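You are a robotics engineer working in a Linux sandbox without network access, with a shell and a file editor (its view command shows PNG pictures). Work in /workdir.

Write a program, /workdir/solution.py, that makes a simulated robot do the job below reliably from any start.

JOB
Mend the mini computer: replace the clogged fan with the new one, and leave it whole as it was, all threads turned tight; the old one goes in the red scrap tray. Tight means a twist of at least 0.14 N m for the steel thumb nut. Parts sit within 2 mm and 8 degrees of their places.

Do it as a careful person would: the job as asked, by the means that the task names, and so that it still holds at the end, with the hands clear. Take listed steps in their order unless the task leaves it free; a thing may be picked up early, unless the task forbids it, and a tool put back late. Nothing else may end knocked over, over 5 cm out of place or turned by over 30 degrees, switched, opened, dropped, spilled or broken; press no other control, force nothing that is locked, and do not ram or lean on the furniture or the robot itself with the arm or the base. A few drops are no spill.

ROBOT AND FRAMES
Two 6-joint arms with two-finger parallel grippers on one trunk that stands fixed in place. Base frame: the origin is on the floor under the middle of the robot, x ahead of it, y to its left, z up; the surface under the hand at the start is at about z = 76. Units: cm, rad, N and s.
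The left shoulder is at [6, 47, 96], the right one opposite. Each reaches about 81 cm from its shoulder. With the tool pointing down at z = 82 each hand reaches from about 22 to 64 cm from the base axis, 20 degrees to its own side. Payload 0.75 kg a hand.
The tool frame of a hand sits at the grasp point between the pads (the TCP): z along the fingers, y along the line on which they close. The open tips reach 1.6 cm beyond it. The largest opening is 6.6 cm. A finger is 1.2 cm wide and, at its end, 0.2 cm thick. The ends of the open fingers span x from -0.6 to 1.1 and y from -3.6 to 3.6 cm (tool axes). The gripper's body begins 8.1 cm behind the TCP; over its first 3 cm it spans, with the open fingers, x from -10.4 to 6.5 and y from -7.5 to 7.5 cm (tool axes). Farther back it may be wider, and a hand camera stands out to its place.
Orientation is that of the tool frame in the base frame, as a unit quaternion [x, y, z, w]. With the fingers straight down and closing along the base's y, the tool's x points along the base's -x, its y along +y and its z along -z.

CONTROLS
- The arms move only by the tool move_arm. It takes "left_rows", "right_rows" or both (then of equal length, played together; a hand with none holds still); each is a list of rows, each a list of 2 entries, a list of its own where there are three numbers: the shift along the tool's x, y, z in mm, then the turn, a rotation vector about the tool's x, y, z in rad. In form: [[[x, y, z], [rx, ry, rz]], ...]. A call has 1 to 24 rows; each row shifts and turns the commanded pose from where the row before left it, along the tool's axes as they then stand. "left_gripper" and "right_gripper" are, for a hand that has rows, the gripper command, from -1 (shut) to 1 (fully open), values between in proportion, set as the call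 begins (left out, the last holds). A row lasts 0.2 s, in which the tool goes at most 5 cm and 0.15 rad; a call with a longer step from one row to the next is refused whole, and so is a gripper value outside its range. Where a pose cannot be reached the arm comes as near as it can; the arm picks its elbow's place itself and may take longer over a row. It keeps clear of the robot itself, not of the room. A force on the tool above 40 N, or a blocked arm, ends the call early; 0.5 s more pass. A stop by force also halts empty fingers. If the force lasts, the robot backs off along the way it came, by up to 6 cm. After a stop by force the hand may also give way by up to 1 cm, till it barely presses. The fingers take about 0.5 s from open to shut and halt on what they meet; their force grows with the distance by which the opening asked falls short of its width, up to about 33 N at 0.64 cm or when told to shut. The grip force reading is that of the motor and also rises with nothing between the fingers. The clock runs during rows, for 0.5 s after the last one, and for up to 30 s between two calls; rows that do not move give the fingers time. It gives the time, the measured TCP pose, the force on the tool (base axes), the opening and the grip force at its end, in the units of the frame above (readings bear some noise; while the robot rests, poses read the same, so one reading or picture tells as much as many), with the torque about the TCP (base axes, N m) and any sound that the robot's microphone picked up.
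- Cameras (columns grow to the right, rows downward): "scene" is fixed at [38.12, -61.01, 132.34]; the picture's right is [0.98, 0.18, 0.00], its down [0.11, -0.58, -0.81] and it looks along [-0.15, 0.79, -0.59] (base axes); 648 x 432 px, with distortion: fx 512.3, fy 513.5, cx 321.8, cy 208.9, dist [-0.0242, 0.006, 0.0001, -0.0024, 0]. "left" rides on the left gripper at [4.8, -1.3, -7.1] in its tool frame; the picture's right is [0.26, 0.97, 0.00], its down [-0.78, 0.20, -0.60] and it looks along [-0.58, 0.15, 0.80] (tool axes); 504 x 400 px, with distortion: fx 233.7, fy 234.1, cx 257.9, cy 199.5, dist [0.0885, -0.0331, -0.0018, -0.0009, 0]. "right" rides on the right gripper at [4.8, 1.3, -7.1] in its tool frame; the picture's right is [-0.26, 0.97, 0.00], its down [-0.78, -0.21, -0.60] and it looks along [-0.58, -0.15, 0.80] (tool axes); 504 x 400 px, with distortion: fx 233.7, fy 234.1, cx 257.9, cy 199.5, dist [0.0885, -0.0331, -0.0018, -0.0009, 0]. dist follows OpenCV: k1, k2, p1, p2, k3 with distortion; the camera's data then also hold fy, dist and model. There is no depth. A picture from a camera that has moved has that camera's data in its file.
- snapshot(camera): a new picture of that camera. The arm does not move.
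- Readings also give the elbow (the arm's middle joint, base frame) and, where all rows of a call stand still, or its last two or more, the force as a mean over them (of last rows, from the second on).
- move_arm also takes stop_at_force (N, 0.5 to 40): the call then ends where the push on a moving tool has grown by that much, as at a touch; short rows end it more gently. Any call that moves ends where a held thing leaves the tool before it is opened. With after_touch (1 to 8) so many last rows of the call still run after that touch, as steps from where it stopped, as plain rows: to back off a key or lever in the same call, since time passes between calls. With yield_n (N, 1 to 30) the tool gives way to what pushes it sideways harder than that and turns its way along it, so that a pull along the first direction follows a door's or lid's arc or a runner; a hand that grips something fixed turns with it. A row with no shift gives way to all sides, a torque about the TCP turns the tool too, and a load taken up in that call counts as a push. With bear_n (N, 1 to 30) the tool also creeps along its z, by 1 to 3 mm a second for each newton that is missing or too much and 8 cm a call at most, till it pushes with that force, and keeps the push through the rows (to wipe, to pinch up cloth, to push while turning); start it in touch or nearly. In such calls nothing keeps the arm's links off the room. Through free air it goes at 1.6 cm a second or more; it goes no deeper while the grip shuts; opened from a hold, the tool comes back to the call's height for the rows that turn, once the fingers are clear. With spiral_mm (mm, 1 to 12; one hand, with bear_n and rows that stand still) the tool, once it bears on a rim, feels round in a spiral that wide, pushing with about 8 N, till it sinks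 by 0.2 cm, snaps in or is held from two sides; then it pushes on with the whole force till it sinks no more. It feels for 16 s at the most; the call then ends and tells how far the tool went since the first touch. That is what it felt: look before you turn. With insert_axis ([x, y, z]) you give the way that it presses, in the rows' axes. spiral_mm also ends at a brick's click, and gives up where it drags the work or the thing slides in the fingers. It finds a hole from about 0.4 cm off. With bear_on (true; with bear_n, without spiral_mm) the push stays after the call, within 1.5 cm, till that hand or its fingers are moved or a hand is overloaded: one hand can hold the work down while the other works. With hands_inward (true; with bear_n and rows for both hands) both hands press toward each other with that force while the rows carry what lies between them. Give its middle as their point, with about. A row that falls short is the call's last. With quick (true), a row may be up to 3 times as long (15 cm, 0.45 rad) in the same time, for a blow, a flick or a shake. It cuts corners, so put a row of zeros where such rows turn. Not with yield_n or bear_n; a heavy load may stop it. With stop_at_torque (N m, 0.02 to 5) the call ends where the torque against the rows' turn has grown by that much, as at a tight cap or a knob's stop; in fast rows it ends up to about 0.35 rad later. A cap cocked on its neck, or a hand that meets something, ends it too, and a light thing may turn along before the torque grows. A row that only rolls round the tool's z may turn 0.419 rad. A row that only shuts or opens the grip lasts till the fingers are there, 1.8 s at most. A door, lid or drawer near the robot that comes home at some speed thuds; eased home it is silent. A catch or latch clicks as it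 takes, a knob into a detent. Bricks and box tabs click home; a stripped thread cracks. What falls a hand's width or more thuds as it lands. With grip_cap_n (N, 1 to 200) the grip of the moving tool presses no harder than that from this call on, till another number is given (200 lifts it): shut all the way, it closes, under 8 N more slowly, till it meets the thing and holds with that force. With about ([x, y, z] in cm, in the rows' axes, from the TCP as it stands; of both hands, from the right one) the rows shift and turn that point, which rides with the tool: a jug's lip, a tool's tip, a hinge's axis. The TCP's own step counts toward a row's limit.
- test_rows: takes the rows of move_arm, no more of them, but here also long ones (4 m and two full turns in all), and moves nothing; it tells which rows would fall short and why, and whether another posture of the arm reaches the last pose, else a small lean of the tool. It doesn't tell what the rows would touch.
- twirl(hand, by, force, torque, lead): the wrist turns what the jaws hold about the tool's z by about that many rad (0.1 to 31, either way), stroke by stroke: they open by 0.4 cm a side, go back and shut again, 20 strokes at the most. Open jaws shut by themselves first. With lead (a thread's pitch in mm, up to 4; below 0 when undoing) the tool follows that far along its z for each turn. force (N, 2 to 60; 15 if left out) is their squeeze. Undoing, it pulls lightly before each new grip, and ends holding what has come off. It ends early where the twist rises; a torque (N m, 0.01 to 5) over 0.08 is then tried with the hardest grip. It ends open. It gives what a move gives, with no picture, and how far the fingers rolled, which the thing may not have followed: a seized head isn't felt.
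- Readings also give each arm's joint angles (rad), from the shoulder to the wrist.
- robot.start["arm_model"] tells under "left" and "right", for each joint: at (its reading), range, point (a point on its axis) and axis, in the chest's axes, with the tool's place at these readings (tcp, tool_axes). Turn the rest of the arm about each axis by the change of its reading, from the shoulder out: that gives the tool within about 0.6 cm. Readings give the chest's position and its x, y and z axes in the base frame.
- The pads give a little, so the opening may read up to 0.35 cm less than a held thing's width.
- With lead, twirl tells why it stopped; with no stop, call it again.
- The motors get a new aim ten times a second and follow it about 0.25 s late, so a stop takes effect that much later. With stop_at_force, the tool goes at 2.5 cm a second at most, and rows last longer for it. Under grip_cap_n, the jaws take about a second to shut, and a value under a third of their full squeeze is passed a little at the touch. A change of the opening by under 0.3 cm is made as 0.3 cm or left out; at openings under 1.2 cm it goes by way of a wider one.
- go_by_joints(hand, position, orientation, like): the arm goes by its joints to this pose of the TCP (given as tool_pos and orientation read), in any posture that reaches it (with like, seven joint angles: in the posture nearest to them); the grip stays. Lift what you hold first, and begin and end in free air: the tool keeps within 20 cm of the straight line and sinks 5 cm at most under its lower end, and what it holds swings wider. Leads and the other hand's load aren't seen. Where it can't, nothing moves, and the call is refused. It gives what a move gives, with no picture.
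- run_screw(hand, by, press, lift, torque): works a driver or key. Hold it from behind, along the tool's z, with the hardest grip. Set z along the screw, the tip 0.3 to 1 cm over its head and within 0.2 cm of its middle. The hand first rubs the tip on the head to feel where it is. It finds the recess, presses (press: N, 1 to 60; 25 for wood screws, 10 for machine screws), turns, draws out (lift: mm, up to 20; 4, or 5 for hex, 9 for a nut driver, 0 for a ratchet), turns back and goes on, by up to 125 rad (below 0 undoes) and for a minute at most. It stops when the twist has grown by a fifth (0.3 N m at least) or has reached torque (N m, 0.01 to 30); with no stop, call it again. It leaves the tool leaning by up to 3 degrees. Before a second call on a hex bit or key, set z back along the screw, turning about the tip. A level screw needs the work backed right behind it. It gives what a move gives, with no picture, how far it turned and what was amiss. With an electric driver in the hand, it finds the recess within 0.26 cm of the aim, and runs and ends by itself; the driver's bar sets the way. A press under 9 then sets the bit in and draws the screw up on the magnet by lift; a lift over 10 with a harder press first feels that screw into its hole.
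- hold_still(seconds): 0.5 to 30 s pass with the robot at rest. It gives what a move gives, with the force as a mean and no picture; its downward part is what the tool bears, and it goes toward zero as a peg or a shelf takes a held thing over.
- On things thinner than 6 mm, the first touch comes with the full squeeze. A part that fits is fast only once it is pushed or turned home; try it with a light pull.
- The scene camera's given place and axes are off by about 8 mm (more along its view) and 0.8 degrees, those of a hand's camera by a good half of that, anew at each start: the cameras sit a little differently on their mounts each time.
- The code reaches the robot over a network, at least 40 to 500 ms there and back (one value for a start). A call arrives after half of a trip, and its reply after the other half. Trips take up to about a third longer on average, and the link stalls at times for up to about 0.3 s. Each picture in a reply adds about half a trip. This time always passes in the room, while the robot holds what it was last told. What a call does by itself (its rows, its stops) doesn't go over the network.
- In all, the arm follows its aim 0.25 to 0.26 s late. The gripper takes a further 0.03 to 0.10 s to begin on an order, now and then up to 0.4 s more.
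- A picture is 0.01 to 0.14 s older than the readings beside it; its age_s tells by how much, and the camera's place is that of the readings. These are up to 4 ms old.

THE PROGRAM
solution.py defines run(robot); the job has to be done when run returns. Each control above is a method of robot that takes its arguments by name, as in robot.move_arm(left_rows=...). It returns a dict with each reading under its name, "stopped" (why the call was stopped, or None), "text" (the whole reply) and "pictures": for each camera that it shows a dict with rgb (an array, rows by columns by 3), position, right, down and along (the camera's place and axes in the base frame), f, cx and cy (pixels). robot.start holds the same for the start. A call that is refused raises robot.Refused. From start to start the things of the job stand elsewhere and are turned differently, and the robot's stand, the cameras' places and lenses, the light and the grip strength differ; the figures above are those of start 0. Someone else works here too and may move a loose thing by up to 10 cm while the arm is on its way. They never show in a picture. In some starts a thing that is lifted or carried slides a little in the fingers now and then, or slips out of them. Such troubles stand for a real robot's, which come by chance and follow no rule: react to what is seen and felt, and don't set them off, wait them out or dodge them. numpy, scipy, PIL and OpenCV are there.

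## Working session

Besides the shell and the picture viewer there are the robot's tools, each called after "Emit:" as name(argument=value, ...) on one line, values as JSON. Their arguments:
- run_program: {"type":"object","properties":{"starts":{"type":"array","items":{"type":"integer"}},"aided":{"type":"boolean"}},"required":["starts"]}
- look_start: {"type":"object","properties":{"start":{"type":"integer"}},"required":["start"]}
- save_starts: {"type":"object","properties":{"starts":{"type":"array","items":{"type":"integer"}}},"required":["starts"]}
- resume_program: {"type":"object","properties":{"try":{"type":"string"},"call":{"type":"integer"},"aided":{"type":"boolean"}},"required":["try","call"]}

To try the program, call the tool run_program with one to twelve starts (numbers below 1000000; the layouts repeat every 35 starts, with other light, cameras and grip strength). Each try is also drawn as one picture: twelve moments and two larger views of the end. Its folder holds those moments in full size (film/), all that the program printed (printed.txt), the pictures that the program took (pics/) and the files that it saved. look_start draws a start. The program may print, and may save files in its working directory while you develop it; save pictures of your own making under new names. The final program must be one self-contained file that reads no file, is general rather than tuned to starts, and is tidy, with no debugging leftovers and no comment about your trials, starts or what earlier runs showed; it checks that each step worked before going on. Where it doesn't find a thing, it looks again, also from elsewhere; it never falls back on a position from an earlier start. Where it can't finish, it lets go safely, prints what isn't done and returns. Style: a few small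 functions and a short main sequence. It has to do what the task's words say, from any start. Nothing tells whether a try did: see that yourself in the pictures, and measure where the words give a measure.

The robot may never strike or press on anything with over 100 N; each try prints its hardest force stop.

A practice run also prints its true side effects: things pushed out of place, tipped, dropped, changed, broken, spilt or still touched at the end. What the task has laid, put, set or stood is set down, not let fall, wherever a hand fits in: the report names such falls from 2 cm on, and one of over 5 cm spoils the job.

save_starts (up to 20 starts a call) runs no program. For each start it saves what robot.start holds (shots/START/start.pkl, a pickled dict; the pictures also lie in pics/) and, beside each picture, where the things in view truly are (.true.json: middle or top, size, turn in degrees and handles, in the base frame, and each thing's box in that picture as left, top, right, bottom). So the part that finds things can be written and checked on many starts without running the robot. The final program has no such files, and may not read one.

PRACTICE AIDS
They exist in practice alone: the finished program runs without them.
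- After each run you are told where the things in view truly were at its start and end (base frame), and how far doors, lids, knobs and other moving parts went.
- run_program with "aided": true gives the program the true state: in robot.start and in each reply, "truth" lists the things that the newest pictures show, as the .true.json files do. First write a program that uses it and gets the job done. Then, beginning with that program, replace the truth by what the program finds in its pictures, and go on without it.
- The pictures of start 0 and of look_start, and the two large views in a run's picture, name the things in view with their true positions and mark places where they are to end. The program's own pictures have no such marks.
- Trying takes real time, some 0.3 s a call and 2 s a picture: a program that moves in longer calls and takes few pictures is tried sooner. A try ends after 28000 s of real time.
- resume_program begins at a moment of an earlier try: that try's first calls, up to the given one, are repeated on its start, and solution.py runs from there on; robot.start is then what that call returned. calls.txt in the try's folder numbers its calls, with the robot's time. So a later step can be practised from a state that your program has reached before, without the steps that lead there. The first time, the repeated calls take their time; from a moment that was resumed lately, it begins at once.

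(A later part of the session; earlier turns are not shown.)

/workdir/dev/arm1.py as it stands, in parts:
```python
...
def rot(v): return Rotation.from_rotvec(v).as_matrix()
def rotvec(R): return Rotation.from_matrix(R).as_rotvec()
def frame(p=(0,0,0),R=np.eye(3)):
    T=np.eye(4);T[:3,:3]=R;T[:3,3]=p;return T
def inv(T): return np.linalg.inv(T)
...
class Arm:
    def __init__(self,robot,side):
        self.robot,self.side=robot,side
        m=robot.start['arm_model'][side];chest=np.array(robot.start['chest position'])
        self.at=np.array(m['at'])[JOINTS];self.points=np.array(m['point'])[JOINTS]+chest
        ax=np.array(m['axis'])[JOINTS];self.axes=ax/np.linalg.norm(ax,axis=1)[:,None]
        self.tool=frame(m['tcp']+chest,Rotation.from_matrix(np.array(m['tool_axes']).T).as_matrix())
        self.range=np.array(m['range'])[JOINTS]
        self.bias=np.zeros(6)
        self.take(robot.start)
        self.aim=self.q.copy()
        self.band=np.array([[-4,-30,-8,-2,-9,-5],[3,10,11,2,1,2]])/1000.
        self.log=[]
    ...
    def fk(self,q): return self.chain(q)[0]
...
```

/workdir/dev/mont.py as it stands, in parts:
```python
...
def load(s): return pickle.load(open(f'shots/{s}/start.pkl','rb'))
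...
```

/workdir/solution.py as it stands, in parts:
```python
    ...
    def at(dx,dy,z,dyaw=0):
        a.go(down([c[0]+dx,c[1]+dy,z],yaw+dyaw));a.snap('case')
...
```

```bash
cd /workdir; cat > dev/vis1.py <<'E'
import numpy as np,cv2
from scipy.ndimage import map_coordinates
from arm1 import *
def apply(T,P): return P@T[:3,:3].T+T[:3,3]
def path(pts,dark=True,step=0.25,closed=True,trim=0.1):
    """rows x y z tx ty tz pol; pol=1: darker on the left seen from above"""
    pts=np.array(pts,float);out=[]
    for a,b in zip(pts,np.roll(pts,-1,0)) if closed else zip(pts[:-1],pts[1:]):
        L=np.linalg.norm(b-a);t=(b-a)/L;n=max(1,int(round((L-2*trim)/step)))
        for s in trim+(np.arange(n)+.5)/n*(L-2*trim): out.append([*(a+s*t),*t,dark])
    return np.array(out)
def box(x,y,z,hx,hy,dark,**k): return path([(x-hx,y-hy,z),(x+hx,y-hy,z),(x+hx,y+hy,z),(x-hx,y+hy,z)],dark,**k)
def ring(x,y,z,r,dark,n=20):
    a=np.arange(n)*2*np.pi/n;c,s=np.cos(a),np.sin(a)
    return np.stack([x+r*c,y+r*s,z+0*a,-s,c,0*a,dark+0*a],1)
class View:
    def __init__(s,pic):
        s.pic=pic;s.rgb=pic['rgb']
        s.read=frame(pic['position'],Rotation.from_matrix(np.array([pic['right'],pic['down'],pic['along']]).T).as_matrix())
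        s.img=cv2.GaussianBlur(s.rgb.astype(np.float32),(0,0),0.7)
    def project(s,P):
        p=s.pic;k1,k2,p1,p2,k3=p['dist'];z=np.maximum(P[...,2],0.5)
        x,y=np.clip(P[...,0]/z,-1.6,1.6),np.clip(P[...,1]/z,-1.6,1.6);r=x*x+y*y;g=1+r*(k1+r*(k2+r*k3))
        return np.stack([p['f']*(x*g+2*p1*x*y+p2*(r+2*x*x))+p['cx'],p['fy']*(y*g+p1*(r+2*y*y)+2*p2*x*y)+p['cy']],-1)
    def sample(s,uv):
        uv=uv.astype(np.float32)
        return cv2.remap(s.img,uv[...,0],uv[...,1],cv2.INTER_LINEAR,borderMode=cv2.BORDER_REPLICATE)
    def edges(s,M,T,reach):
        P=apply(T,M[:,:3]);uv=s.project(P);t=s.project(P+0.01*M[:,3:6]@T[:3,:3].T)-uv
        t/=np.linalg.norm(t,axis=1)[:,None]+1e-12;n=np.stack([-t[:,1],t[:,0]],1)
        d=np.arange(-reach-1.5,reach+1.51,0.5)
        line=uv[:,None]+d[:,None]*n[:,None]
        prof=sum(s.sample(line+k*t[:,None]) for k in(-1,0,1))/3
        g=(prof[:,2:]-prof[:,:-2]);d=d[1:-1]
        pol=M[:,6:7]
        g=np.where(pol!=0,np.maximum(g.mean(2)*pol,0),np.sqrt((g**2).mean(2)+3*g.var(2)))
        peak=(g[:,1:-1]>=g[:,:-2])&(g[:,1:-1]>g[:,2:])
        k=np.argmax(peak*np.sqrt(g[:,1:-1])*np.exp(-0.5*(d[1:-1]/(0.7*reach+.5))**2),1)+1;i=np.arange(len(M))
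        a,b,c=g[i,k-1],g[i,k],g[i,k+1]
        off=d[k]+0.25*np.clip((a-c)/np.minimum(a-2*b+c,-1e-6),-1,1)
        H,W=s.img.shape[:2]
        ok=peak[i,k-1]&(uv>2).all(1)&(uv<[W-3,H-3]).all(1)
        return uv,n,off,ok*b**2/(b**2+3.0**2)
    def fit(s,M,place,sigma,x0=None,reaches=(6,4,3,2,2,1.5,1.5),mask=None):
        sigma=np.array(sigma,float);x=np.zeros(len(sigma)) if x0 is None else np.array(x0,float)
        for reach in reaches:
            T=place(x);uv,n,off,w=s.edges(M,T,reach)
            if mask is not None: w=w*(s.at(mask,uv)==0)
            J=np.stack([((s.project(apply(place(x+e*1e-4),M[:,:3]))-uv)*n).sum(1)/1e-4 for e in np.eye(len(x))],1)
            d=np.zeros(len(x))
            for _ in range(4):
                W=w/(1+((off-J@d)/(0.3*reach))**2)**2/1.5**2
                A=J.T@(J*W[:,None])+np.diag(sigma**-2)
                d=np.linalg.solve(A,J.T@(W*off)-x/sigma**2)
            x=x+d
        res=off-J@d
        s.last=(uv,n,res,w)
        return x,float(np.mean(w*np.exp(-0.5*(res/0.7)**2))),np.linalg.inv(A)
    def draw(s,M,T,sc=3,im=None,col=(0,255,0)):
        if im is None: im=cv2.resize(s.rgb[...,::-1],None,fx=sc,fy=sc,interpolation=cv2.INTER_CUBIC)
        for u in s.project(apply(T,M[:,:3])): cv2.circle(im,tuple(np.round((u+.5)*sc-.5).astype(int).tolist()),1,col,-1)
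        return im
def twist(x): return frame(x[:3],rot(x[3:6]))
SLOTS=np.vstack([box(x,0,3.3,.12,1.9,1,step=.4,trim=.1) for x in np.arange(-2.1,2.2,.6)])
LID=np.vstack([SLOTS,box(0,0,3.3,6.1,2.9,0)])
SHUT=np.vstack([LID]+[ring(x,0,4.6,1.05,0) for x in(-4.8,4.8)]+[ring(x,0,4.6,.25,1,8) for x in(-4.8,4.8)])
E
cat > dev/a4.py <<'E'
import sys,time;sys.path.insert(0,'dev')
from vis1 import *
import types
for st in map(int,sys.argv[1:]):
    L,R=pickle.load(open(f'runs/006_start{st}/log.pkl','rb'))
    rb=types.SimpleNamespace(start=pickle.load(open(f'shots/{st}/start.pkl','rb')));a=Arm(rb,'left')
    case=[t for t in rb.start and L[-1]['truth'] if t['name']=='mini computer case'][0]
    C=frame([*case['centre'][:2],76],rot([0,0,np.radians(case['yaw'])]))
    out=[];ims=[];prev=None
    for i,e in enumerate([e for e in L if e['tag']=='case']):
        v=View(e['pic']);T0=inv(v.read)@C
        cands=[prev] if prev is not None else []
        best=None
        tr=a.fk(e['q']);mount=inv(tr)@v.read
        def place(x): return inv(a.fk(e['q']+x)@mount)@C
        if prev is None:
            rng=np.random.default_rng(0);cands=[rng.normal(0,1,6)*[.01,.01,.01,.06,.06,.06] for _ in range(60)]
        else: cands+=[prev+rng.normal(0,1,6)*.01 for _ in range(3)]
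        for c in cands:
            x,sc,cov=v.fit(SHUT,place,[1]*6,c,reaches=(10,8,6,4,3,2,2,1.5,1.5))
            if best is None or sc>best[1]: best=(x,sc,cov)
        prev=x=best[0];tt=a.fk(e['q']+x)
        out.append((e['q'],x,place(x),mount))
        print(i,'%.2f'%best[1],'q',e['q'],'dq',(x*1000).round().astype(int),'dp mm',((tt-tr)[:3,3]*10).round(1),'deg',np.degrees(rotvec(tt[:3,:3]@tr[:3,:3].T)).round(1))
        if i in(0,22): ims.append(v.draw(SHUT,place(x),2))
    print('sd',np.sqrt(np.diag(best[2]))*1000)
    pickle.dump(out,open(f'dev/fit{st}.pkl','wb'))
    cv2.imwrite('dev/o.png',np.hstack(ims))
E
python3 dev/a4.py 0
```

```text
0 0.66 q [ 0.76  0.67  1.09 -0.    1.38  0.55] dq [-21 -71 108  85 -99  62] dp mm [-6.6 -0.8  6.3] deg [-5.9  0.8  6. ]
1 0.87 q [0.76 0.67 1.1  0.   1.37 0.54] dq [ -8 -42  54  78 -62  83] dp mm [-6.6 -8.3  7. ] deg [-5.1  1.1  6.3]
2 0.78 q [0.76 0.71 1.16 0.   1.27 0.55] dq [ -7 -46  62  78 -70  81] dp mm [-6.8 -8.2  7.2] deg [-5.1  0.8  6.6]
3 0.75 q [0.76 0.71 1.18 0.   1.26 0.55] dq [ -9 -44  57  80 -64  79] dp mm [-6.5 -8.1  7.4] deg [-5.1  1.   6.6]
4 0.80 q [0.76 0.71 1.15 0.   1.27 0.55] dq [ -8 -47  64  77 -72  82] dp mm [-6.5 -7.9  7.3] deg [-5.2  0.8  6.6]
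5 0.80 q [0.75 0.72 1.14 0.   1.29 0.54] dq [ -8 -48  66  79 -72  80] dp mm [-6.8 -7.9  7.2] deg [-5.2  0.8  6.5]
6 0.78 q [0.75 0.72 1.15 0.   1.27 0.54] dq [ -8 -49  66  77 -72  81] dp mm [-6.9 -7.7  7.3] deg [-5.1  0.7  6.6]
7 0.77 q [0.76 0.71 1.17 0.   1.27 0.55] dq [ -8 -45  59  79 -66  80] dp mm [-6.9 -8.   7.3] deg [-5.1  1.   6.6]
8 0.78 q [0.75 0.7  1.18 0.   1.26 0.54] dq [ -9 -46  61  80 -69  78] dp mm [-6.7 -8.   7.4] deg [-5.2  0.9  6.6]
9 0.79 q [0.75 0.69 1.19 0.   1.26 0.54] dq [ -9 -45  59  80 -66  77] dp mm [-6.5 -7.5  7.2] deg [-5.1  1.   6.6]
10 0.78 q [0.75 0.7  1.18 0.   1.26 0.54] dq [ -8 -44  58  79 -66  80] dp mm [-6.6 -7.9  7.1] deg [-5.1  0.9  6.6]
11 0.78 q [0.76 0.71 1.17 0.   1.27 0.55] dq [ -8 -45  60  79 -67  80] dp mm [-6.8 -8.   7.1] deg [-5.1  0.9  6.6]
12 0.79 q [0.8  0.63 1.31 0.   1.21 0.58] dq [ -7 -39  48  79 -60  81] dp mm [-6.6 -8.5  7.2] deg [-5.   1.1  6.8]
13 0.78 q [0.76 0.71 1.16 0.   1.27 0.55] dq [ -8 -47  63  79 -70  80] dp mm [-6.8 -7.7  7.1] deg [-5.2  0.9  6.6]
14 0.79 q [0.72 0.64 1.3  0.   1.21 0.5 ] dq [-11 -47  62  85 -71  72] dp mm [-6.3 -7.3  7.2] deg [-5.5  0.7  6.7]
15 0.79 q [0.76 0.7  1.17 0.   1.27 0.55] dq [ -9 -45  61  80 -68  79] dp mm [-6.7 -7.9  7.2] deg [-5.2  0.9  6.5]
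16 0.75 q [0.8  0.79 1.01 0.   1.34 0.59] dq [ -1 -57  85  63 -89  93] dp mm [-8.2 -8.1  6.6] deg [-4.9  0.3  6.4]
17 0.77 q [0.76 0.71 1.17 0.   1.27 0.55] dq [ -9 -45  60  79 -67  80] dp mm [-6.7 -7.7  7.1] deg [-5.1  1.   6.6]
18 0.83 q [0.73 0.76 1.06 0.   1.31 0.52] dq [  -5  -67  100   71 -101   83] dp mm [-7.9 -6.9  7.4] deg [-5.5 -0.1  6.3]
19 0.78 q [0.76 0.71 1.17 0.   1.27 0.54] dq [ -8 -46  62  78 -69  81] dp mm [-6.8 -7.9  7.1] deg [-5.1  0.9  6.6]
20 0.83 q [0.76 0.71 1.17 0.   1.26 1.05] dq [ -4 -53  75  67 -88  87] dp mm [-6.5 -8.1  7.1] deg [-5.2 -0.   6.6]
21 0.88 q [0.76 0.71 1.17 0.   1.27 1.54] dq [ -7 -46  58  72 -74  86] dp mm [-4.7 -8.8  8.1] deg [-5.3  0.3  6.7]
22 0.87 q [0.76 0.71 1.17 0.   1.27 2.12] dq [-13 -33  33  75 -50  81] dp mm [-2.3 -8.   8.3] deg [-4.9  0.9  6.8]
23 0.80 q [0.76 0.71 1.17 0.   1.27 2.74] dq [-22 -29  27  85 -41  71] dp mm [-0.4 -5.7  8.3] deg [-5.   1.5  6.9]
24 0.88 q [ 0.76  0.71  1.17 -0.    1.27  2.12] dq [-14 -33  34  78 -50  79] dp mm [-2.3 -7.9  8.3] deg [-5.   1.   6.8]
25 0.83 q [0.76 0.71 1.17 0.   1.27 1.05] dq [ -2 -54  77  64 -91  90] dp mm [-6.7 -8.6  7.1] deg [-5.2 -0.2  6.6]
26 0.77 q [0.76 0.71 1.17 0.   1.27 0.55] dq [ -8 -46  61  79 -68  79] dp mm [-6.8 -7.8  7.1] deg [-5.1  1.   6.6]
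27 0.82 q [0.76 0.7  1.17 0.   1.27 0.05] dq [-10 -54  76  82 -78  77] dp mm [-7.7 -6.5  7.1] deg [-5.4  0.9  6.6]
28 0.74 q [ 0.76  0.71  1.16 -0.    1.27 -0.45] dq [-14 -61  90  86 -87  67] dp mm [-8.1 -4.3  7. ] deg [-5.6  0.9  6.4]
29 0.72 q [ 0.76  0.7   1.17 -0.    1.26 -1.02] dq [-16 -61  88  83 -82  68] dp mm [-7.4 -2.8  7.2] deg [-5.4  1.   6.5]
30 0.83 q [ 0.76  0.71  1.17 -0.    1.27  0.05] dq [ -9 -54  77  81 -78  79] dp mm [-7.9 -6.5  7.3] deg [-5.3  0.9  6.6]
31 0.79 q [ 0.76  0.71  1.17 -0.    1.27  0.55] dq [ -8 -48  65  79 -71  79] dp mm [-6.9 -7.5  7.2] deg [-5.2  0.9  6.6]
32 0.83 q [0.76 0.69 1.15 0.   1.31 0.55] dq [ -9 -42  54  79 -61  80] dp mm [-6.6 -8.2  7.2] deg [-5.1  1.1  6.4]
33 0.81 q [ 0.76  0.71  1.16 -0.    1.28  0.55] dq [ -8 -46  62  79 -69  80] dp mm [-6.8 -7.9  7. ] deg [-5.2  0.9  6.5]
34 0.74 q [0.76 0.73 1.18 0.   1.23 0.55] dq [ -7 -45  62  78 -70  80] dp mm [-6.7 -8.   7.1] deg [-5.1  0.8  6.7]
35 0.78 q [0.76 0.71 1.17 0.   1.27 0.55] dq [ -9 -44  57  81 -64  78] dp mm [-6.6 -7.9  7.3] deg [-5.1  1.1  6.6]
sd [ 5.14  9.13 17.14 10.59 17.58 11.1 ]
```

View /workdir/dev/o.png

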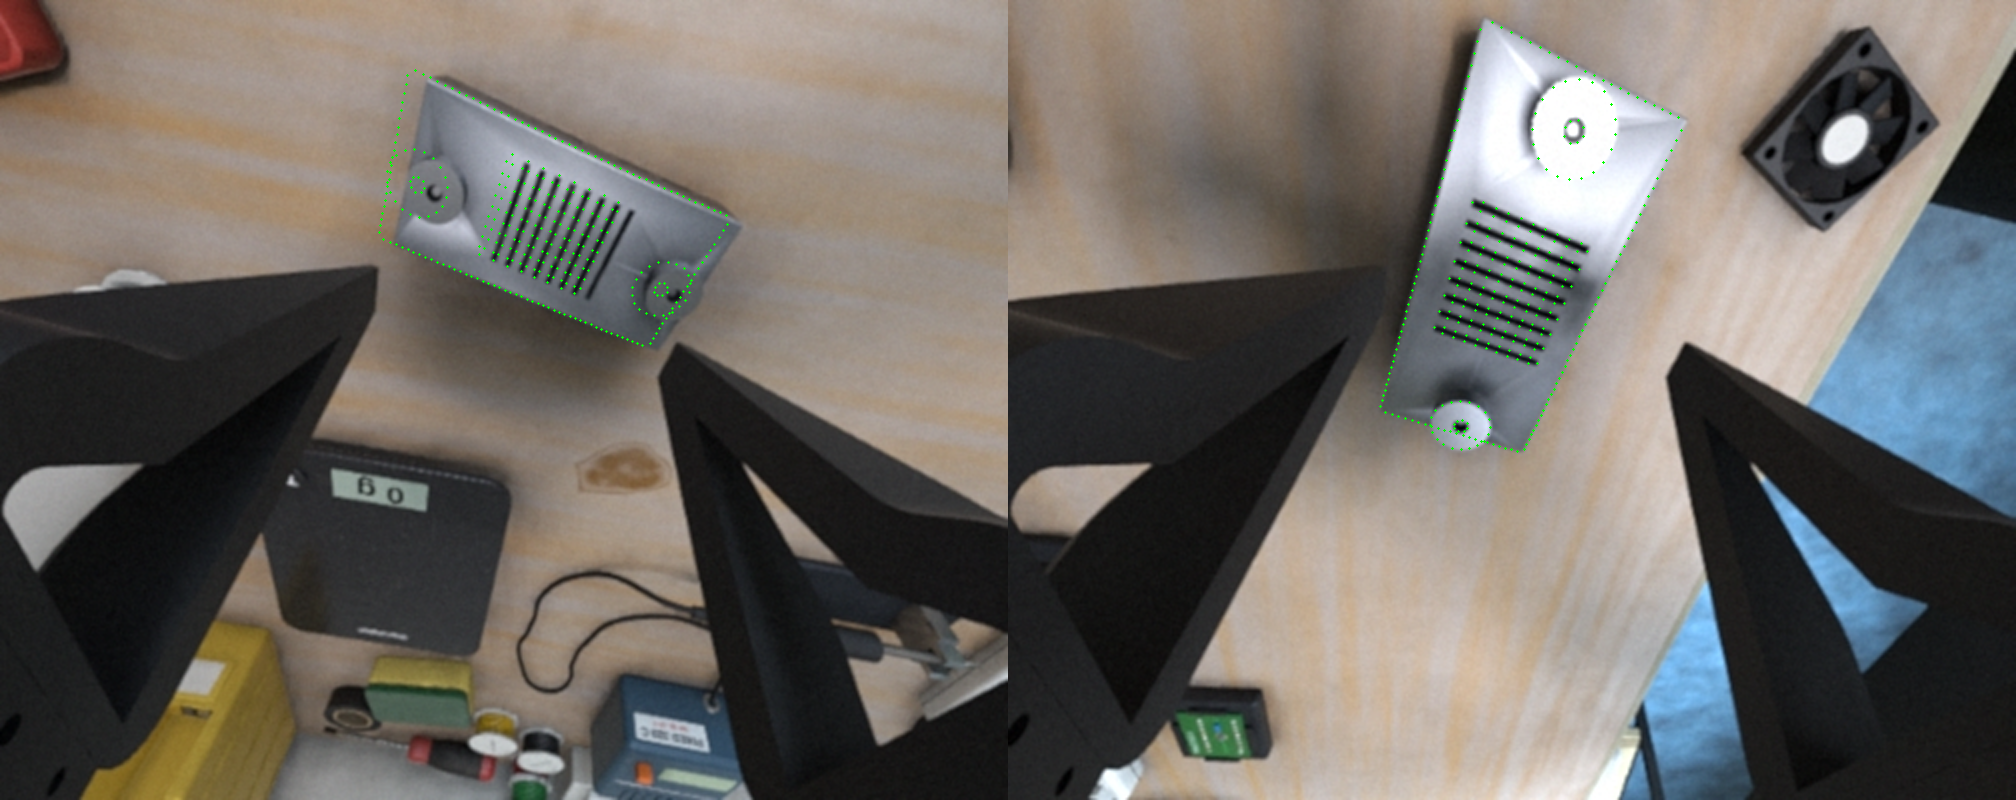

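```bash
cd /workdir; python3 dev/a4.py 4 18 26 | awk 'NR%37==2 || NR%37==13|| NR%37==15|| NR%37==17 || NR%37==19 || NR%37==23 || NR%37==30' | cut -c1-170; cat > dev/a5.py <<'E'
import sys;sys.path.insert(0,'dev')
from vis1 import *
import types
from scipy.optimize import least_squares
for st in (0,4,18,26):
    rb=types.SimpleNamespace(start=pickle.load(open(f'shots/{st}/start.pkl','rb')));a=Arm(rb,'left')
    L,R=pickle.load(open(f'runs/006_start{st}/log.pkl','rb'))
    case=[t for t in L[-1]['truth'] if t['name']=='mini computer case'][0]
    C=frame([*case['centre'][:2],76],rot([0,0,np.radians(case['yaw'])]))
    D=pickle.load(open(f'dev/fit{st}.pkl','rb'))[1:]
    mount=D[0][3]
    print('start',st,'mount',mount[:3,3],np.std([d[3][:3,3] for d in D],axis=0))
    def res(x,kind):
        r=[]
        for q,_,T,m in D:
            if kind==0: tool=a.fk(q+x[:6])
            elif kind==1:
                t=a.fk(q);tool=frame(t[:3,3]+x[:3]*10,rot(x[3:6])@t[:3,:3])
            else:
                t=a.fk(q+x[:6]);tool=frame(t[:3,3]+x[12:15],t[:3,:3])
            E=tool@twist(x[6:12])@mount@T@inv(C)   # should be I
            p=C[:3,3]+[0,0,3.3]
            r+=[*((apply(E,p)-p)*10),*np.degrees(rotvec(E[:3,:3]))*2]
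        return np.r_[r,x[6:9]*.5,x[9:12]*30,x[:6]*(3 if kind==2 else 0.1)*np.array([5,5,5,1,1,1]),x[12:]*.1]
    for kind in(0,1,2):
        o=least_squares(res,np.zeros(15),args=(kind,),loss='soft_l1')
        r=o.fun[:6*len(D)].reshape(-1,6)
        print(kind,'x',(o.x[:6]*1000).round(),'mount mm',o.x[6:9]*10,np.degrees(o.x[9:12]),o.x[12:],'rms',r.std(0),'max',np.abs(r).max(0))
E
python3 dev/a5.py
```

```text
1 0.89 q [0.77 0.5  1.4  0.   1.24 0.73] dq [ -1 -40  36  15 -23  46] dp mm [-4.6  0.9  8.6] deg [-1.7 -0.5  3. ]
12 0.79 q [ 0.81  0.48  1.57 -0.    1.09  0.77] dq [-11 -32  23  32  -8  32] dp mm [-2.6  1.8  8.4] deg [-1.8  0.5  3.3]
14 0.84 q [ 0.72  0.48  1.56 -0.    1.09  0.68] dq [ -8 -37  30  26 -15  38] dp mm [-3.1  1.8  9. ] deg [-1.8 -0.1  3.3]
16 0.83 q [ 0.81  0.62  1.33 -0.    1.19  0.77] dq [ -5 -38  37  20 -22  41] dp mm [-3.4  1.7  8.3] deg [-1.7 -0.1  3. ]
18 0.82 q [0.74 0.59 1.37 0.   1.18 0.7 ] dq [  3 -54  61   6 -47  54] dp mm [-5.2  1.4  9.7] deg [-1.8 -1.4  3.1]
22 0.82 q [0.77 0.55 1.45 0.   1.14 2.3 ] dq [-22 -24   8  66   7   9] dp mm [-1.8 -0.1  9.8] deg [-2.9  2.   3.3]
29 0.82 q [ 0.77  0.55  1.45 -0.    1.14 -0.84] dq [-15 -37  31  33 -25  27] dp mm [-0.5  1.8  9.1] deg [-2.4 -0.   3.2]
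1 0.90 q [0.76 0.68 1.08 0.   1.38 0.65] dq [ 35   1  12 -96 -25  51] dp mm [ 1.7 -1.8 -2.9] deg [ 3.2 -4.4 -0.3]
12 0.81 q [0.8  0.64 1.29 0.   1.21 0.69] dq [ 32  13  -9 -91  -7  46] dp mm [ 2.8 -2.1 -3.3] deg [ 3.1 -3.7 -1. ]
14 0.82 q [0.71 0.64 1.29 0.   1.21 0.61] dq [ 32   8  -2 -90 -14  45] dp mm [ 2.6 -1.6 -3. ] deg [ 3.2 -3.6 -1.1]
16 0.86 q [ 0.8   0.81  0.99 -0.    1.35  0.69] dq [ 35   8  -1 -97 -15  49] dp mm [ 1.8 -2.5 -3.2] deg [ 3.3 -4.3 -0.5]
18 0.78 q [0.73 0.77 1.04 0.   1.33 0.62] dq [  37   -3   19 -101  -33   56] dp mm [ 1.3 -2.2 -2.6] deg [ 3.3 -4.7 -0.5]
22 0.83 q [0.76 0.71 1.15 0.   1.27 2.22] dq [ 31   1  10 -76 -24  43] dp mm [-0.1 -3.2 -2.7] deg [ 2.4 -3.5 -0.7]
29 0.78 q [ 0.76  0.72  1.15  0.    1.28 -0.92] dq [  42   22  -28 -109    2   60] dp mm [ 3.3 -5.5 -2.2] deg [ 3.9 -4.5 -0.7]
1 0.85 q [ 0.81  0.44  1.48 -0.    1.21  0.24] dq [  22   14   15 -110  -43  -25] dp mm [ 9.7  4.  -9.7] deg [ 3.4 -4.8 -5.1]
12 0.81 q [0.86 0.44 1.64 0.   1.06 0.29] dq [  18   26   -3 -106  -28  -29] dp mm [ 10.6   2.9 -10.1] deg [ 3.2 -4.1 -5.8]
14 0.77 q [0.77 0.44 1.65 0.   1.06 0.19] dq [  17   25   -3 -103  -30  -31] dp mm [10.4  3.8 -9.7] deg [ 3.4 -3.8 -5.8]
16 0.76 q [ 0.86  0.56  1.42 -0.    1.16  0.28] dq [  21   17   10 -112  -40  -24] dp mm [  9.7   3.5 -10.1] deg [ 3.2 -4.8 -5.3]
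18 0.74 q [0.79 0.54 1.46 0.   1.14 0.21] dq [  22   13   15 -112  -45  -21] dp mm [ 9.3  4.2 -9.4] deg [ 3.3 -4.8 -5.3]
22 0.62 q [0.81 0.5  1.54 0.   1.1  1.81] dq [ 14  -7  51 -76 -45 -44] dp mm [ 0.1 10.  -9.6] deg [ 2.6 -2.8 -5.4]
29 0.63 q [ 0.81  0.5   1.54  0.    1.1  -1.33] dq [  31   59  -61 -110    8  -19] dp mm [ 12.7  -6.4 -10.6] deg [ 4.1 -3.9 -5.7]
start 0 mount [ 4.79 -1.19 -7.09] [0.03 0.04 0.04]
0 x [-16. -43.  59.  81. -68.  71.] mount mm [ 2.53 -3.08 -1.  ] [ 0.02 -0.22 -0.  ] [0. 0. 0.] rms [0.54 0.54 0.64 0.31 0.68 0.23] max [1.35 1.96 1.47 0.89 2.37 0.79]
1 x [-41. -55.  36. -91.  17. 115.] mount mm [ 2.42 -3.2  -3.66] [-0.03 -0.18  0.06] [0. 0. 0.] rms [0.48 0.35 0.59 0.28 0.68 0.26] max [1.37 1.19 1.49 0.82 2.38 0.79]
2 x [-24.  15. -22.  81. -45.  64.] mount mm [ 2.41 -3.19 -4.08] [-0.02 -0.17 -0.04] [-1.3   0.58  0.37] rms [0.41 0.34 0.59 0.3  0.69 0.23] max [1.24 1.23 1.51 0.89 2.39 0.78]
start 4 mount [ 4.84 -1.24 -7.1 ] [0.05 0.04 0.04]
0 x [-15. -35.  40.  42. -35.  23.] mount mm [ 1.11  0.32 -2.7 ] [-0.95 -0.26  0.  ] [0. 0. 0.] rms [0.41 0.45 0.56 0.45 0.92 0.19] max [0.86 0.76 1.5  1.58 3.36 0.57]
1 x [-20.  14.  40. -49.   4.  58.] mount mm [ 1.08  0.28 -4.87] [-0.97 -0.24  0.08] [0. 0. 0.] rms [0.37 0.44 0.56 0.42 0.94 0.21] max [0.63 0.75 1.55 1.52 3.4  0.58]
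2 x [-19. -17.  12.  42. -26.  20.] mount mm [ 1.08  0.3  -4.79] [-0.96 -0.24 -0.01] [-0.53  0.23 -0.07] rms [0.4  0.44 0.55 0.44 0.93 0.19] max [0.77 0.75 1.54 1.55 3.4  0.57]
start 18 mount [ 4.88 -1.26 -7.16] [0.04 0.04 0.04]
0 x [ 36.  -3.   3. -89. -16.  49.] mount mm [-1.17  1.66  4.91] [-0.49  0.19  0.  ] [0. 0. 0.] rms [0.42 0.43 0.51 0.44 0.43 0.17] max [1.04 1.21 1.41 2.25 1.45 0.51]
1 x [ 12. -35. -68.  48. -72. -14.] mount mm [-1.13  1.72 -3.11] [-0.49  0.18 -0.01] [0. 0. 0.] rms [0.39 0.42 0.51 0.43 0.47 0.33] max [0.86 1.1  1.39 2.24 1.42 0.99]
2 x [ 33. -17.  15. -89. -13.  45.] mount mm [-1.13  1.7  -3.16] [-0.48  0.17 -0.03] [ 0.11 -0.28 -1.24] rms [0.4  0.43 0.5  0.45 0.43 0.17] max [0.95 1.15 1.41 2.26 1.45 0.5 ]
start 26 mount [ 4.88 -1.25 -7.09] [0.02 0.03 0.03]
0 x [ 32.  -5.   9. -92. -17. -22.] mount mm [-3.64  6.9  11.04] [-0.66 -0.14  0.  ] [0. 0. 0.] rms [1.33 1.26 0.43 0.91 0.57 0.23] max [5.04 5.64 1.13 4.11 1.39 0.82]
1 x [  29.    7. -123.   47.  -69.  -97.] mount mm [-3.72  6.94 -1.72] [-0.66 -0.09 -0.03] [0. 0. 0.] rms [1.34 1.25 0.43 0.9  0.63 0.34] max [5.06 5.57 1.08 4.07 1.48 0.84]
2 x [ 12.   2.  -8. -92.  -8. -42.] mount mm [-3.73  6.92 -4.36] [-0.66 -0.12  0.02] [-0.78 -0.31 -1.7 ] rms [1.34 1.23 0.43 0.91 0.58 0.23] max [5.11 5.55 1.1  4.1  1.44 0.82]
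```

```bash
cd /workdir; ls; ls dev runs; cat dev/arm1.py; cat solution.py
```

```text
dev
pics
runs
shots
solution.py
start0
dev:
__pycache__
a1.py
a2.py
a3.py
a4.py
a5.py
arm1.py
base0.py
cam.py
fit0.pkl
fit18.pkl
fit26.pkl
fit4.pkl
kin.py
m.py
mont.py
o.png
reach.py
scene0.png
scene1.png
scene2.png
summ.py
vis1.py

runs:
002_start1
004_start0
005_start0
006_start0
006_start18
006_start26
006_start4
import numpy as np, pickle, sys
from scipy.spatial.transform import Rotation
np.set_printoptions(precision=2,suppress=True,linewidth=200)
JOINTS=[0,1,3,4,5,6]
def rot(v): return Rotation.from_rotvec(v).as_matrix()
def rotvec(R): return Rotation.from_matrix(R).as_rotvec()
def frame(p=(0,0,0),R=np.eye(3)):
    T=np.eye(4);T[:3,:3]=R;T[:3,3]=p;return T
def inv(T): return np.linalg.inv(T)
def down(p,yaw): return frame(p,rot([0,0,yaw])@np.diag([-1.,1,-1]))
def between(A,B,s):
    return frame(A[:3,3]+s*(B[:3,3]-A[:3,3]),rot(s*rotvec(B[:3,:3]@A[:3,:3].T))@A[:3,:3])
class Arm:
    def __init__(self,robot,side):
        self.robot,self.side=robot,side
        m=robot.start['arm_model'][side];chest=np.array(robot.start['chest position'])
        self.at=np.array(m['at'])[JOINTS];self.points=np.array(m['point'])[JOINTS]+chest
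        ax=np.array(m['axis'])[JOINTS];self.axes=ax/np.linalg.norm(ax,axis=1)[:,None]
        self.tool=frame(m['tcp']+chest,Rotation.from_matrix(np.array(m['tool_axes']).T).as_matrix())
        self.range=np.array(m['range'])[JOINTS]
        self.bias=np.zeros(6)
        self.take(robot.start)
        self.aim=self.q.copy()
        self.band=np.array([[-4,-30,-8,-2,-9,-5],[3,10,11,2,1,2]])/1000.
        self.log=[]
    def take(self,r):
        self.r=r
        self.q=np.round(np.array(r[self.side+'_joint angles'])[JOINTS]/0.001534)*0.001534
        self.width=r[self.side+'_grip_width']
    def chain(self,q):
        T=np.eye(4);A=[];P=[]
        for ax,pt,a in zip(self.axes,self.points,q-self.at):
            A.append(T[:3,:3]@ax);P.append(T[:3,:3]@pt+T[:3,3])
            R=rot(ax*a);T=T@frame(pt-R@pt,R)
        T=T@self.tool
        return T,np.vstack([np.cross(A,T[:3,3]-P).T,np.transpose(A)])
    def fk(self,q): return self.chain(q)[0]
    def ik(self,T,q):
        q=q.copy()
        for _ in range(60):
            A,J=self.chain(q)
            d=np.linalg.solve(J,np.r_[T[:3,3]-A[:3,3],rotvec(T[:3,:3]@A[:3,:3].T)])
            q+=d*min(1,0.2/(np.abs(d).max()+1e-12))
            if np.abs(d).max()<1e-6: return q
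        return None
    @property
    def pose(self): return self.fk(self.q+self.bias)
    def send(self,aims,**opt):
        rows=[];A=self.fk(self.aim)
        for a in aims:
            B=self.fk(a);D=inv(A)@B
            n=int(max(np.linalg.norm(D[:3,3])/4.5,np.linalg.norm(rotvec(D[:3,:3]))/0.14))+1
            C=A
            for i in range(n):
                N=between(A,B,(i+1)/n);D=inv(C)@N;C=N
                rows.append([(D[:3,3]*10).tolist(),rotvec(D[:3,:3]).tolist()])
            A=B
        for i in range(0,len(rows),24):
            self.take(self.robot.move_arm(**{self.side+'_rows':rows[i:i+24]},**opt))
            if self.r['stopped']: print('STOPPED',self.r['stopped'])
        self.aim=aims[-1].copy()
    def go(self,T,step=2.0,rest=2,centre=True,**opt):
        A=self.pose
        n=int(max(np.linalg.norm(T[:3,3]-A[:3,3])/step,np.linalg.norm(rotvec(T[:3,:3]@A[:3,:3].T))/0.13))+1
        q=self.q+self.bias;held=self.q.copy();lag=self.aim-self.q;way=np.zeros(6);aims=[]
        for i in range(n):
            q=self.ik(between(A,T,(i+1)/n),q)
            d=q-self.bias-held;mv=np.abs(d)>0.0009
            way[mv]=np.sign(d[mv]);held[mv]+=d[mv]
            lag=np.where(way>0,self.band[1],np.where(way<0,self.band[0],lag))
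            aims.append(held+lag)
        q0=self.q.copy();edge=aims[-1]
        aims+=[edge]*rest
        if centre: aims.append(held+self.band.mean(0))
        self.send(aims,**opt)
        for j in range(6):
            if way[j]:
                k=int(way[j]>0);seen=edge[j]-self.q[j]
                moved=abs(self.q[j]-q0[j])>0.001
                if moved or way[j]*(seen-self.band[k,j])>0: self.band[k,j]+=0.7*(seen-self.band[k,j])
        print('%6.1f'%self.r['t'],self.side,'to',T[:3,3],'err mm',((self.pose[:3,3]-T[:3,3])*10).round(1),'dq',((q-self.bias-q0)*1000).round(0),'eq',((self.q+self.bias-q)*1000).round(1),'band',(self.band*1000).round().astype(int).tolist())
    def grip(self,g,n=1,**opt): self.send([self.aim]*n,**{self.side+'_gripper':g},**opt)
    def snap(self,tag=''):
        s=self.robot.snapshot(camera=self.side)
        self.log.append(dict(tag=tag,q=self.q.copy(),aim=self.aim.copy(),width=self.width,r=self.r,pic=s['pictures'][self.side],truth=s.get('truth')))
        return s['pictures'][self.side]
import sys
sys.path.insert(0,'/workdir/dev')
from arm1 import *
def run(robot):
    tr=robot.start['truth']
    case=[t for t in tr if t['name']=='mini computer case'][0]
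    c=np.array(case['centre']);yaw=np.radians(case['yaw'])+np.pi/2
    L=Arm(robot,'left');R=Arm(robot,'right')
    R.go(down([32,-25,100],0))
    a=L
    a.go(down([c[0]-2,c[1]+12,92],0))
    for g in (1,.6,.2,-.2,-.6,-1):
        a.grip(g,2);a.snap('finger')
    R.go(down([38,-8,90],0))
    for g in (1,.6,.2,-.2,-.6,-1):
        R.grip(g,2);R.snap('finger')
    R.go(down([32,-25,100],0))
    a.grip(1)
    def at(dx,dy,z,dyaw=0):
        a.go(down([c[0]+dx,c[1]+dy,z],yaw+dyaw));a.snap('case')
    at(0,0,90);at(0,0,90);at(0,0,86);at(0,0,86)
    for d in [(.3,0),(.6,0),(.3,0),(0,0),(0,.3),(0,.6),(0,.3),(0,0),(-3,0),(0,0),(0,3),(0,0),(0,-3),(0,0),(2,0),(0,0)]:
        at(*d,86)
    for y in (.5,1,1.57,2.2,1.57,.5,0,-.5,-1,-1.57,-.5,0): at(0,0,86,y)
    at(0,0,88);at(0,0,86);at(0,0,84.5);at(0,0,86)
    pickle.dump([L.log,R.log],open('log.pkl','wb'))
```

```bash
cd /workdir; cat dev/vis1.py; cat dev/a5.py; cat dev/m.py
```

```text
import numpy as np,cv2
from scipy.ndimage import map_coordinates
from arm1 import *
def apply(T,P): return P@T[:3,:3].T+T[:3,3]
def path(pts,dark=True,step=0.25,closed=True,trim=0.1):
    """rows x y z tx ty tz pol; pol=1: darker on the left seen from above"""
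    pts=np.array(pts,float);out=[]
    for a,b in zip(pts,np.roll(pts,-1,0)) if closed else zip(pts[:-1],pts[1:]):
        L=np.linalg.norm(b-a);t=(b-a)/L;n=max(1,int(round((L-2*trim)/step)))
        for s in trim+(np.arange(n)+.5)/n*(L-2*trim): out.append([*(a+s*t),*t,dark])
    return np.array(out)
def box(x,y,z,hx,hy,dark,**k): return path([(x-hx,y-hy,z),(x+hx,y-hy,z),(x+hx,y+hy,z),(x-hx,y+hy,z)],dark,**k)
def ring(x,y,z,r,dark,n=20):
    a=np.arange(n)*2*np.pi/n;c,s=np.cos(a),np.sin(a)
    return np.stack([x+r*c,y+r*s,z+0*a,-s,c,0*a,dark+0*a],1)
class View:
    def __init__(s,pic):
        s.pic=pic;s.rgb=pic['rgb']
        s.read=frame(pic['position'],Rotation.from_matrix(np.array([pic['right'],pic['down'],pic['along']]).T).as_matrix())
        s.img=cv2.GaussianBlur(s.rgb.astype(np.float32),(0,0),0.7)
    def project(s,P):
        p=s.pic;k1,k2,p1,p2,k3=p['dist'];z=np.maximum(P[...,2],0.5)
        x,y=np.clip(P[...,0]/z,-1.6,1.6),np.clip(P[...,1]/z,-1.6,1.6);r=x*x+y*y;g=1+r*(k1+r*(k2+r*k3))
        return np.stack([p['f']*(x*g+2*p1*x*y+p2*(r+2*x*x))+p['cx'],p['fy']*(y*g+p1*(r+2*y*y)+2*p2*x*y)+p['cy']],-1)
    def sample(s,uv):
        uv=uv.astype(np.float32)
        return cv2.remap(s.img,uv[...,0],uv[...,1],cv2.INTER_LINEAR,borderMode=cv2.BORDER_REPLICATE)
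    def edges(s,M,T,reach):
        P=apply(T,M[:,:3]);uv=s.project(P);t=s.project(P+0.01*M[:,3:6]@T[:3,:3].T)-uv
        t/=np.linalg.norm(t,axis=1)[:,None]+1e-12;n=np.stack([-t[:,1],t[:,0]],1)
        d=np.arange(-reach-1.5,reach+1.51,0.5)
        line=uv[:,None]+d[:,None]*n[:,None]
        prof=sum(s.sample(line+k*t[:,None]) for k in(-1,0,1))/3
        g=(prof[:,2:]-prof[:,:-2]);d=d[1:-1]
        pol=M[:,6:7]
        g=np.where(pol!=0,np.maximum(g.mean(2)*pol,0),np.sqrt((g**2).mean(2)+3*g.var(2)))
        peak=(g[:,1:-1]>=g[:,:-2])&(g[:,1:-1]>g[:,2:])
        k=np.argmax(peak*np.sqrt(g[:,1:-1])*np.exp(-0.5*(d[1:-1]/(0.7*reach+.5))**2),1)+1;i=np.arange(len(M))
        a,b,c=g[i,k-1],g[i,k],g[i,k+1]
        off=d[k]+0.25*np.clip((a-c)/np.minimum(a-2*b+c,-1e-6),-1,1)
        H,W=s.img.shape[:2]
        ok=peak[i,k-1]&(uv>2).all(1)&(uv<[W-3,H-3]).all(1)
        return uv,n,off,ok*b**2/(b**2+3.0**2)
    def fit(s,M,place,sigma,x0=None,reaches=(6,4,3,2,2,1.5,1.5),mask=None):
        sigma=np.array(sigma,float);x=np.zeros(len(sigma)) if x0 is None else np.array(x0,float)
        for reach in reaches:
            T=place(x);uv,n,off,w=s.edges(M,T,reach)
            if mask is not None: w=w*(s.at(mask,uv)==0)
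            J=np.stack([((s.project(apply(place(x+e*1e-4),M[:,:3]))-uv)*n).sum(1)/1e-4 for e in np.eye(len(x))],1)
            d=np.zeros(len(x))
            for _ in range(4):
                W=w/(1+((off-J@d)/(0.3*reach))**2)**2/1.5**2
                A=J.T@(J*W[:,None])+np.diag(sigma**-2)
                d=np.linalg.solve(A,J.T@(W*off)-x/sigma**2)
            x=x+d
        res=off-J@d
        s.last=(uv,n,res,w)
        return x,float(np.mean(w*np.exp(-0.5*(res/0.7)**2))),np.linalg.inv(A)
    def draw(s,M,T,sc=3,im=None,col=(0,255,0)):
        if im is None: im=cv2.resize(s.rgb[...,::-1],None,fx=sc,fy=sc,interpolation=cv2.INTER_CUBIC)
        for u in s.project(apply(T,M[:,:3])): cv2.circle(im,tuple(np.round((u+.5)*sc-.5).astype(int).tolist()),1,col,-1)
        return im
def twist(x): return frame(x[:3],rot(x[3:6]))
SLOTS=np.vstack([box(x,0,3.3,.12,1.9,1,step=.4,trim=.1) for x in np.arange(-2.1,2.2,.6)])
LID=np.vstack([SLOTS,box(0,0,3.3,6.1,2.9,0)])
SHUT=np.vstack([LID]+[ring(x,0,4.6,1.05,0) for x in(-4.8,4.8)]+[ring(x,0,4.6,.25,1,8) for x in(-4.8,4.8)])
import sys;sys.path.insert(0,'dev')
from vis1 import *
import types
from scipy.optimize import least_squares
for st in (0,4,18,26):
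    rb=types.SimpleNamespace(start=pickle.load(open(f'shots/{st}/start.pkl','rb')));a=Arm(rb,'left')
    L,R=pickle.load(open(f'runs/006_start{st}/log.pkl','rb'))
    case=[t for t in L[-1]['truth'] if t['name']=='mini computer case'][0]
    C=frame([*case['centre'][:2],76],rot([0,0,np.radians(case['yaw'])]))
    D=pickle.load(open(f'dev/fit{st}.pkl','rb'))[1:]
    mount=D[0][3]
    print('start',st,'mount',mount[:3,3],np.std([d[3][:3,3] for d in D],axis=0))
    def res(x,kind):
        r=[]
        for q,_,T,m in D:
            if kind==0: tool=a.fk(q+x[:6])
            elif kind==1:
                t=a.fk(q);tool=frame(t[:3,3]+x[:3]*10,rot(x[3:6])@t[:3,:3])
            else:
                t=a.fk(q+x[:6]);tool=frame(t[:3,3]+x[12:15],t[:3,:3])
            E=tool@twist(x[6:12])@mount@T@inv(C)   # should be I
            p=C[:3,3]+[0,0,3.3]
            r+=[*((apply(E,p)-p)*10),*np.degrees(rotvec(E[:3,:3]))*2]
        return np.r_[r,x[6:9]*.5,x[9:12]*30,x[:6]*(3 if kind==2 else 0.1)*np.array([5,5,5,1,1,1]),x[12:]*.1]
    for kind in(0,1,2):
        o=least_squares(res,np.zeros(15),args=(kind,),loss='soft_l1')
        r=o.fun[:6*len(D)].reshape(-1,6)
        print(kind,'x',(o.x[:6]*1000).round(),'mount mm',o.x[6:9]*10,np.degrees(o.x[9:12]),o.x[12:],'rms',r.std(0),'max',np.abs(r).max(0))
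import sys,cv2,numpy as np,glob
# m.py out cols scale files...
out,cols,sc=sys.argv[1],int(sys.argv[2]),float(sys.argv[3])
ims=[]
for f in sys.argv[4:]:
    im=cv2.imread(f); im=cv2.resize(im,None,fx=sc,fy=sc,interpolation=cv2.INTER_CUBIC if sc>1 else cv2.INTER_AREA)
    cv2.putText(im,f.split('/')[-1][:-4],(5,20),0,0.6,(0,255,255),1); ims.append(im)
H=max(i.shape[0] for i in ims);W=max(i.shape[1] for i in ims)
ims=[cv2.copyMakeBorder(i,0,H-i.shape[0],0,W-i.shape[1],0) for i in ims]
while len(ims)%cols: ims.append(np.zeros((H,W,3),np.uint8))
cv2.imwrite(out,np.vstack([np.hstack(ims[i:i+cols]) for i in range(0,len(ims),cols)]))
```

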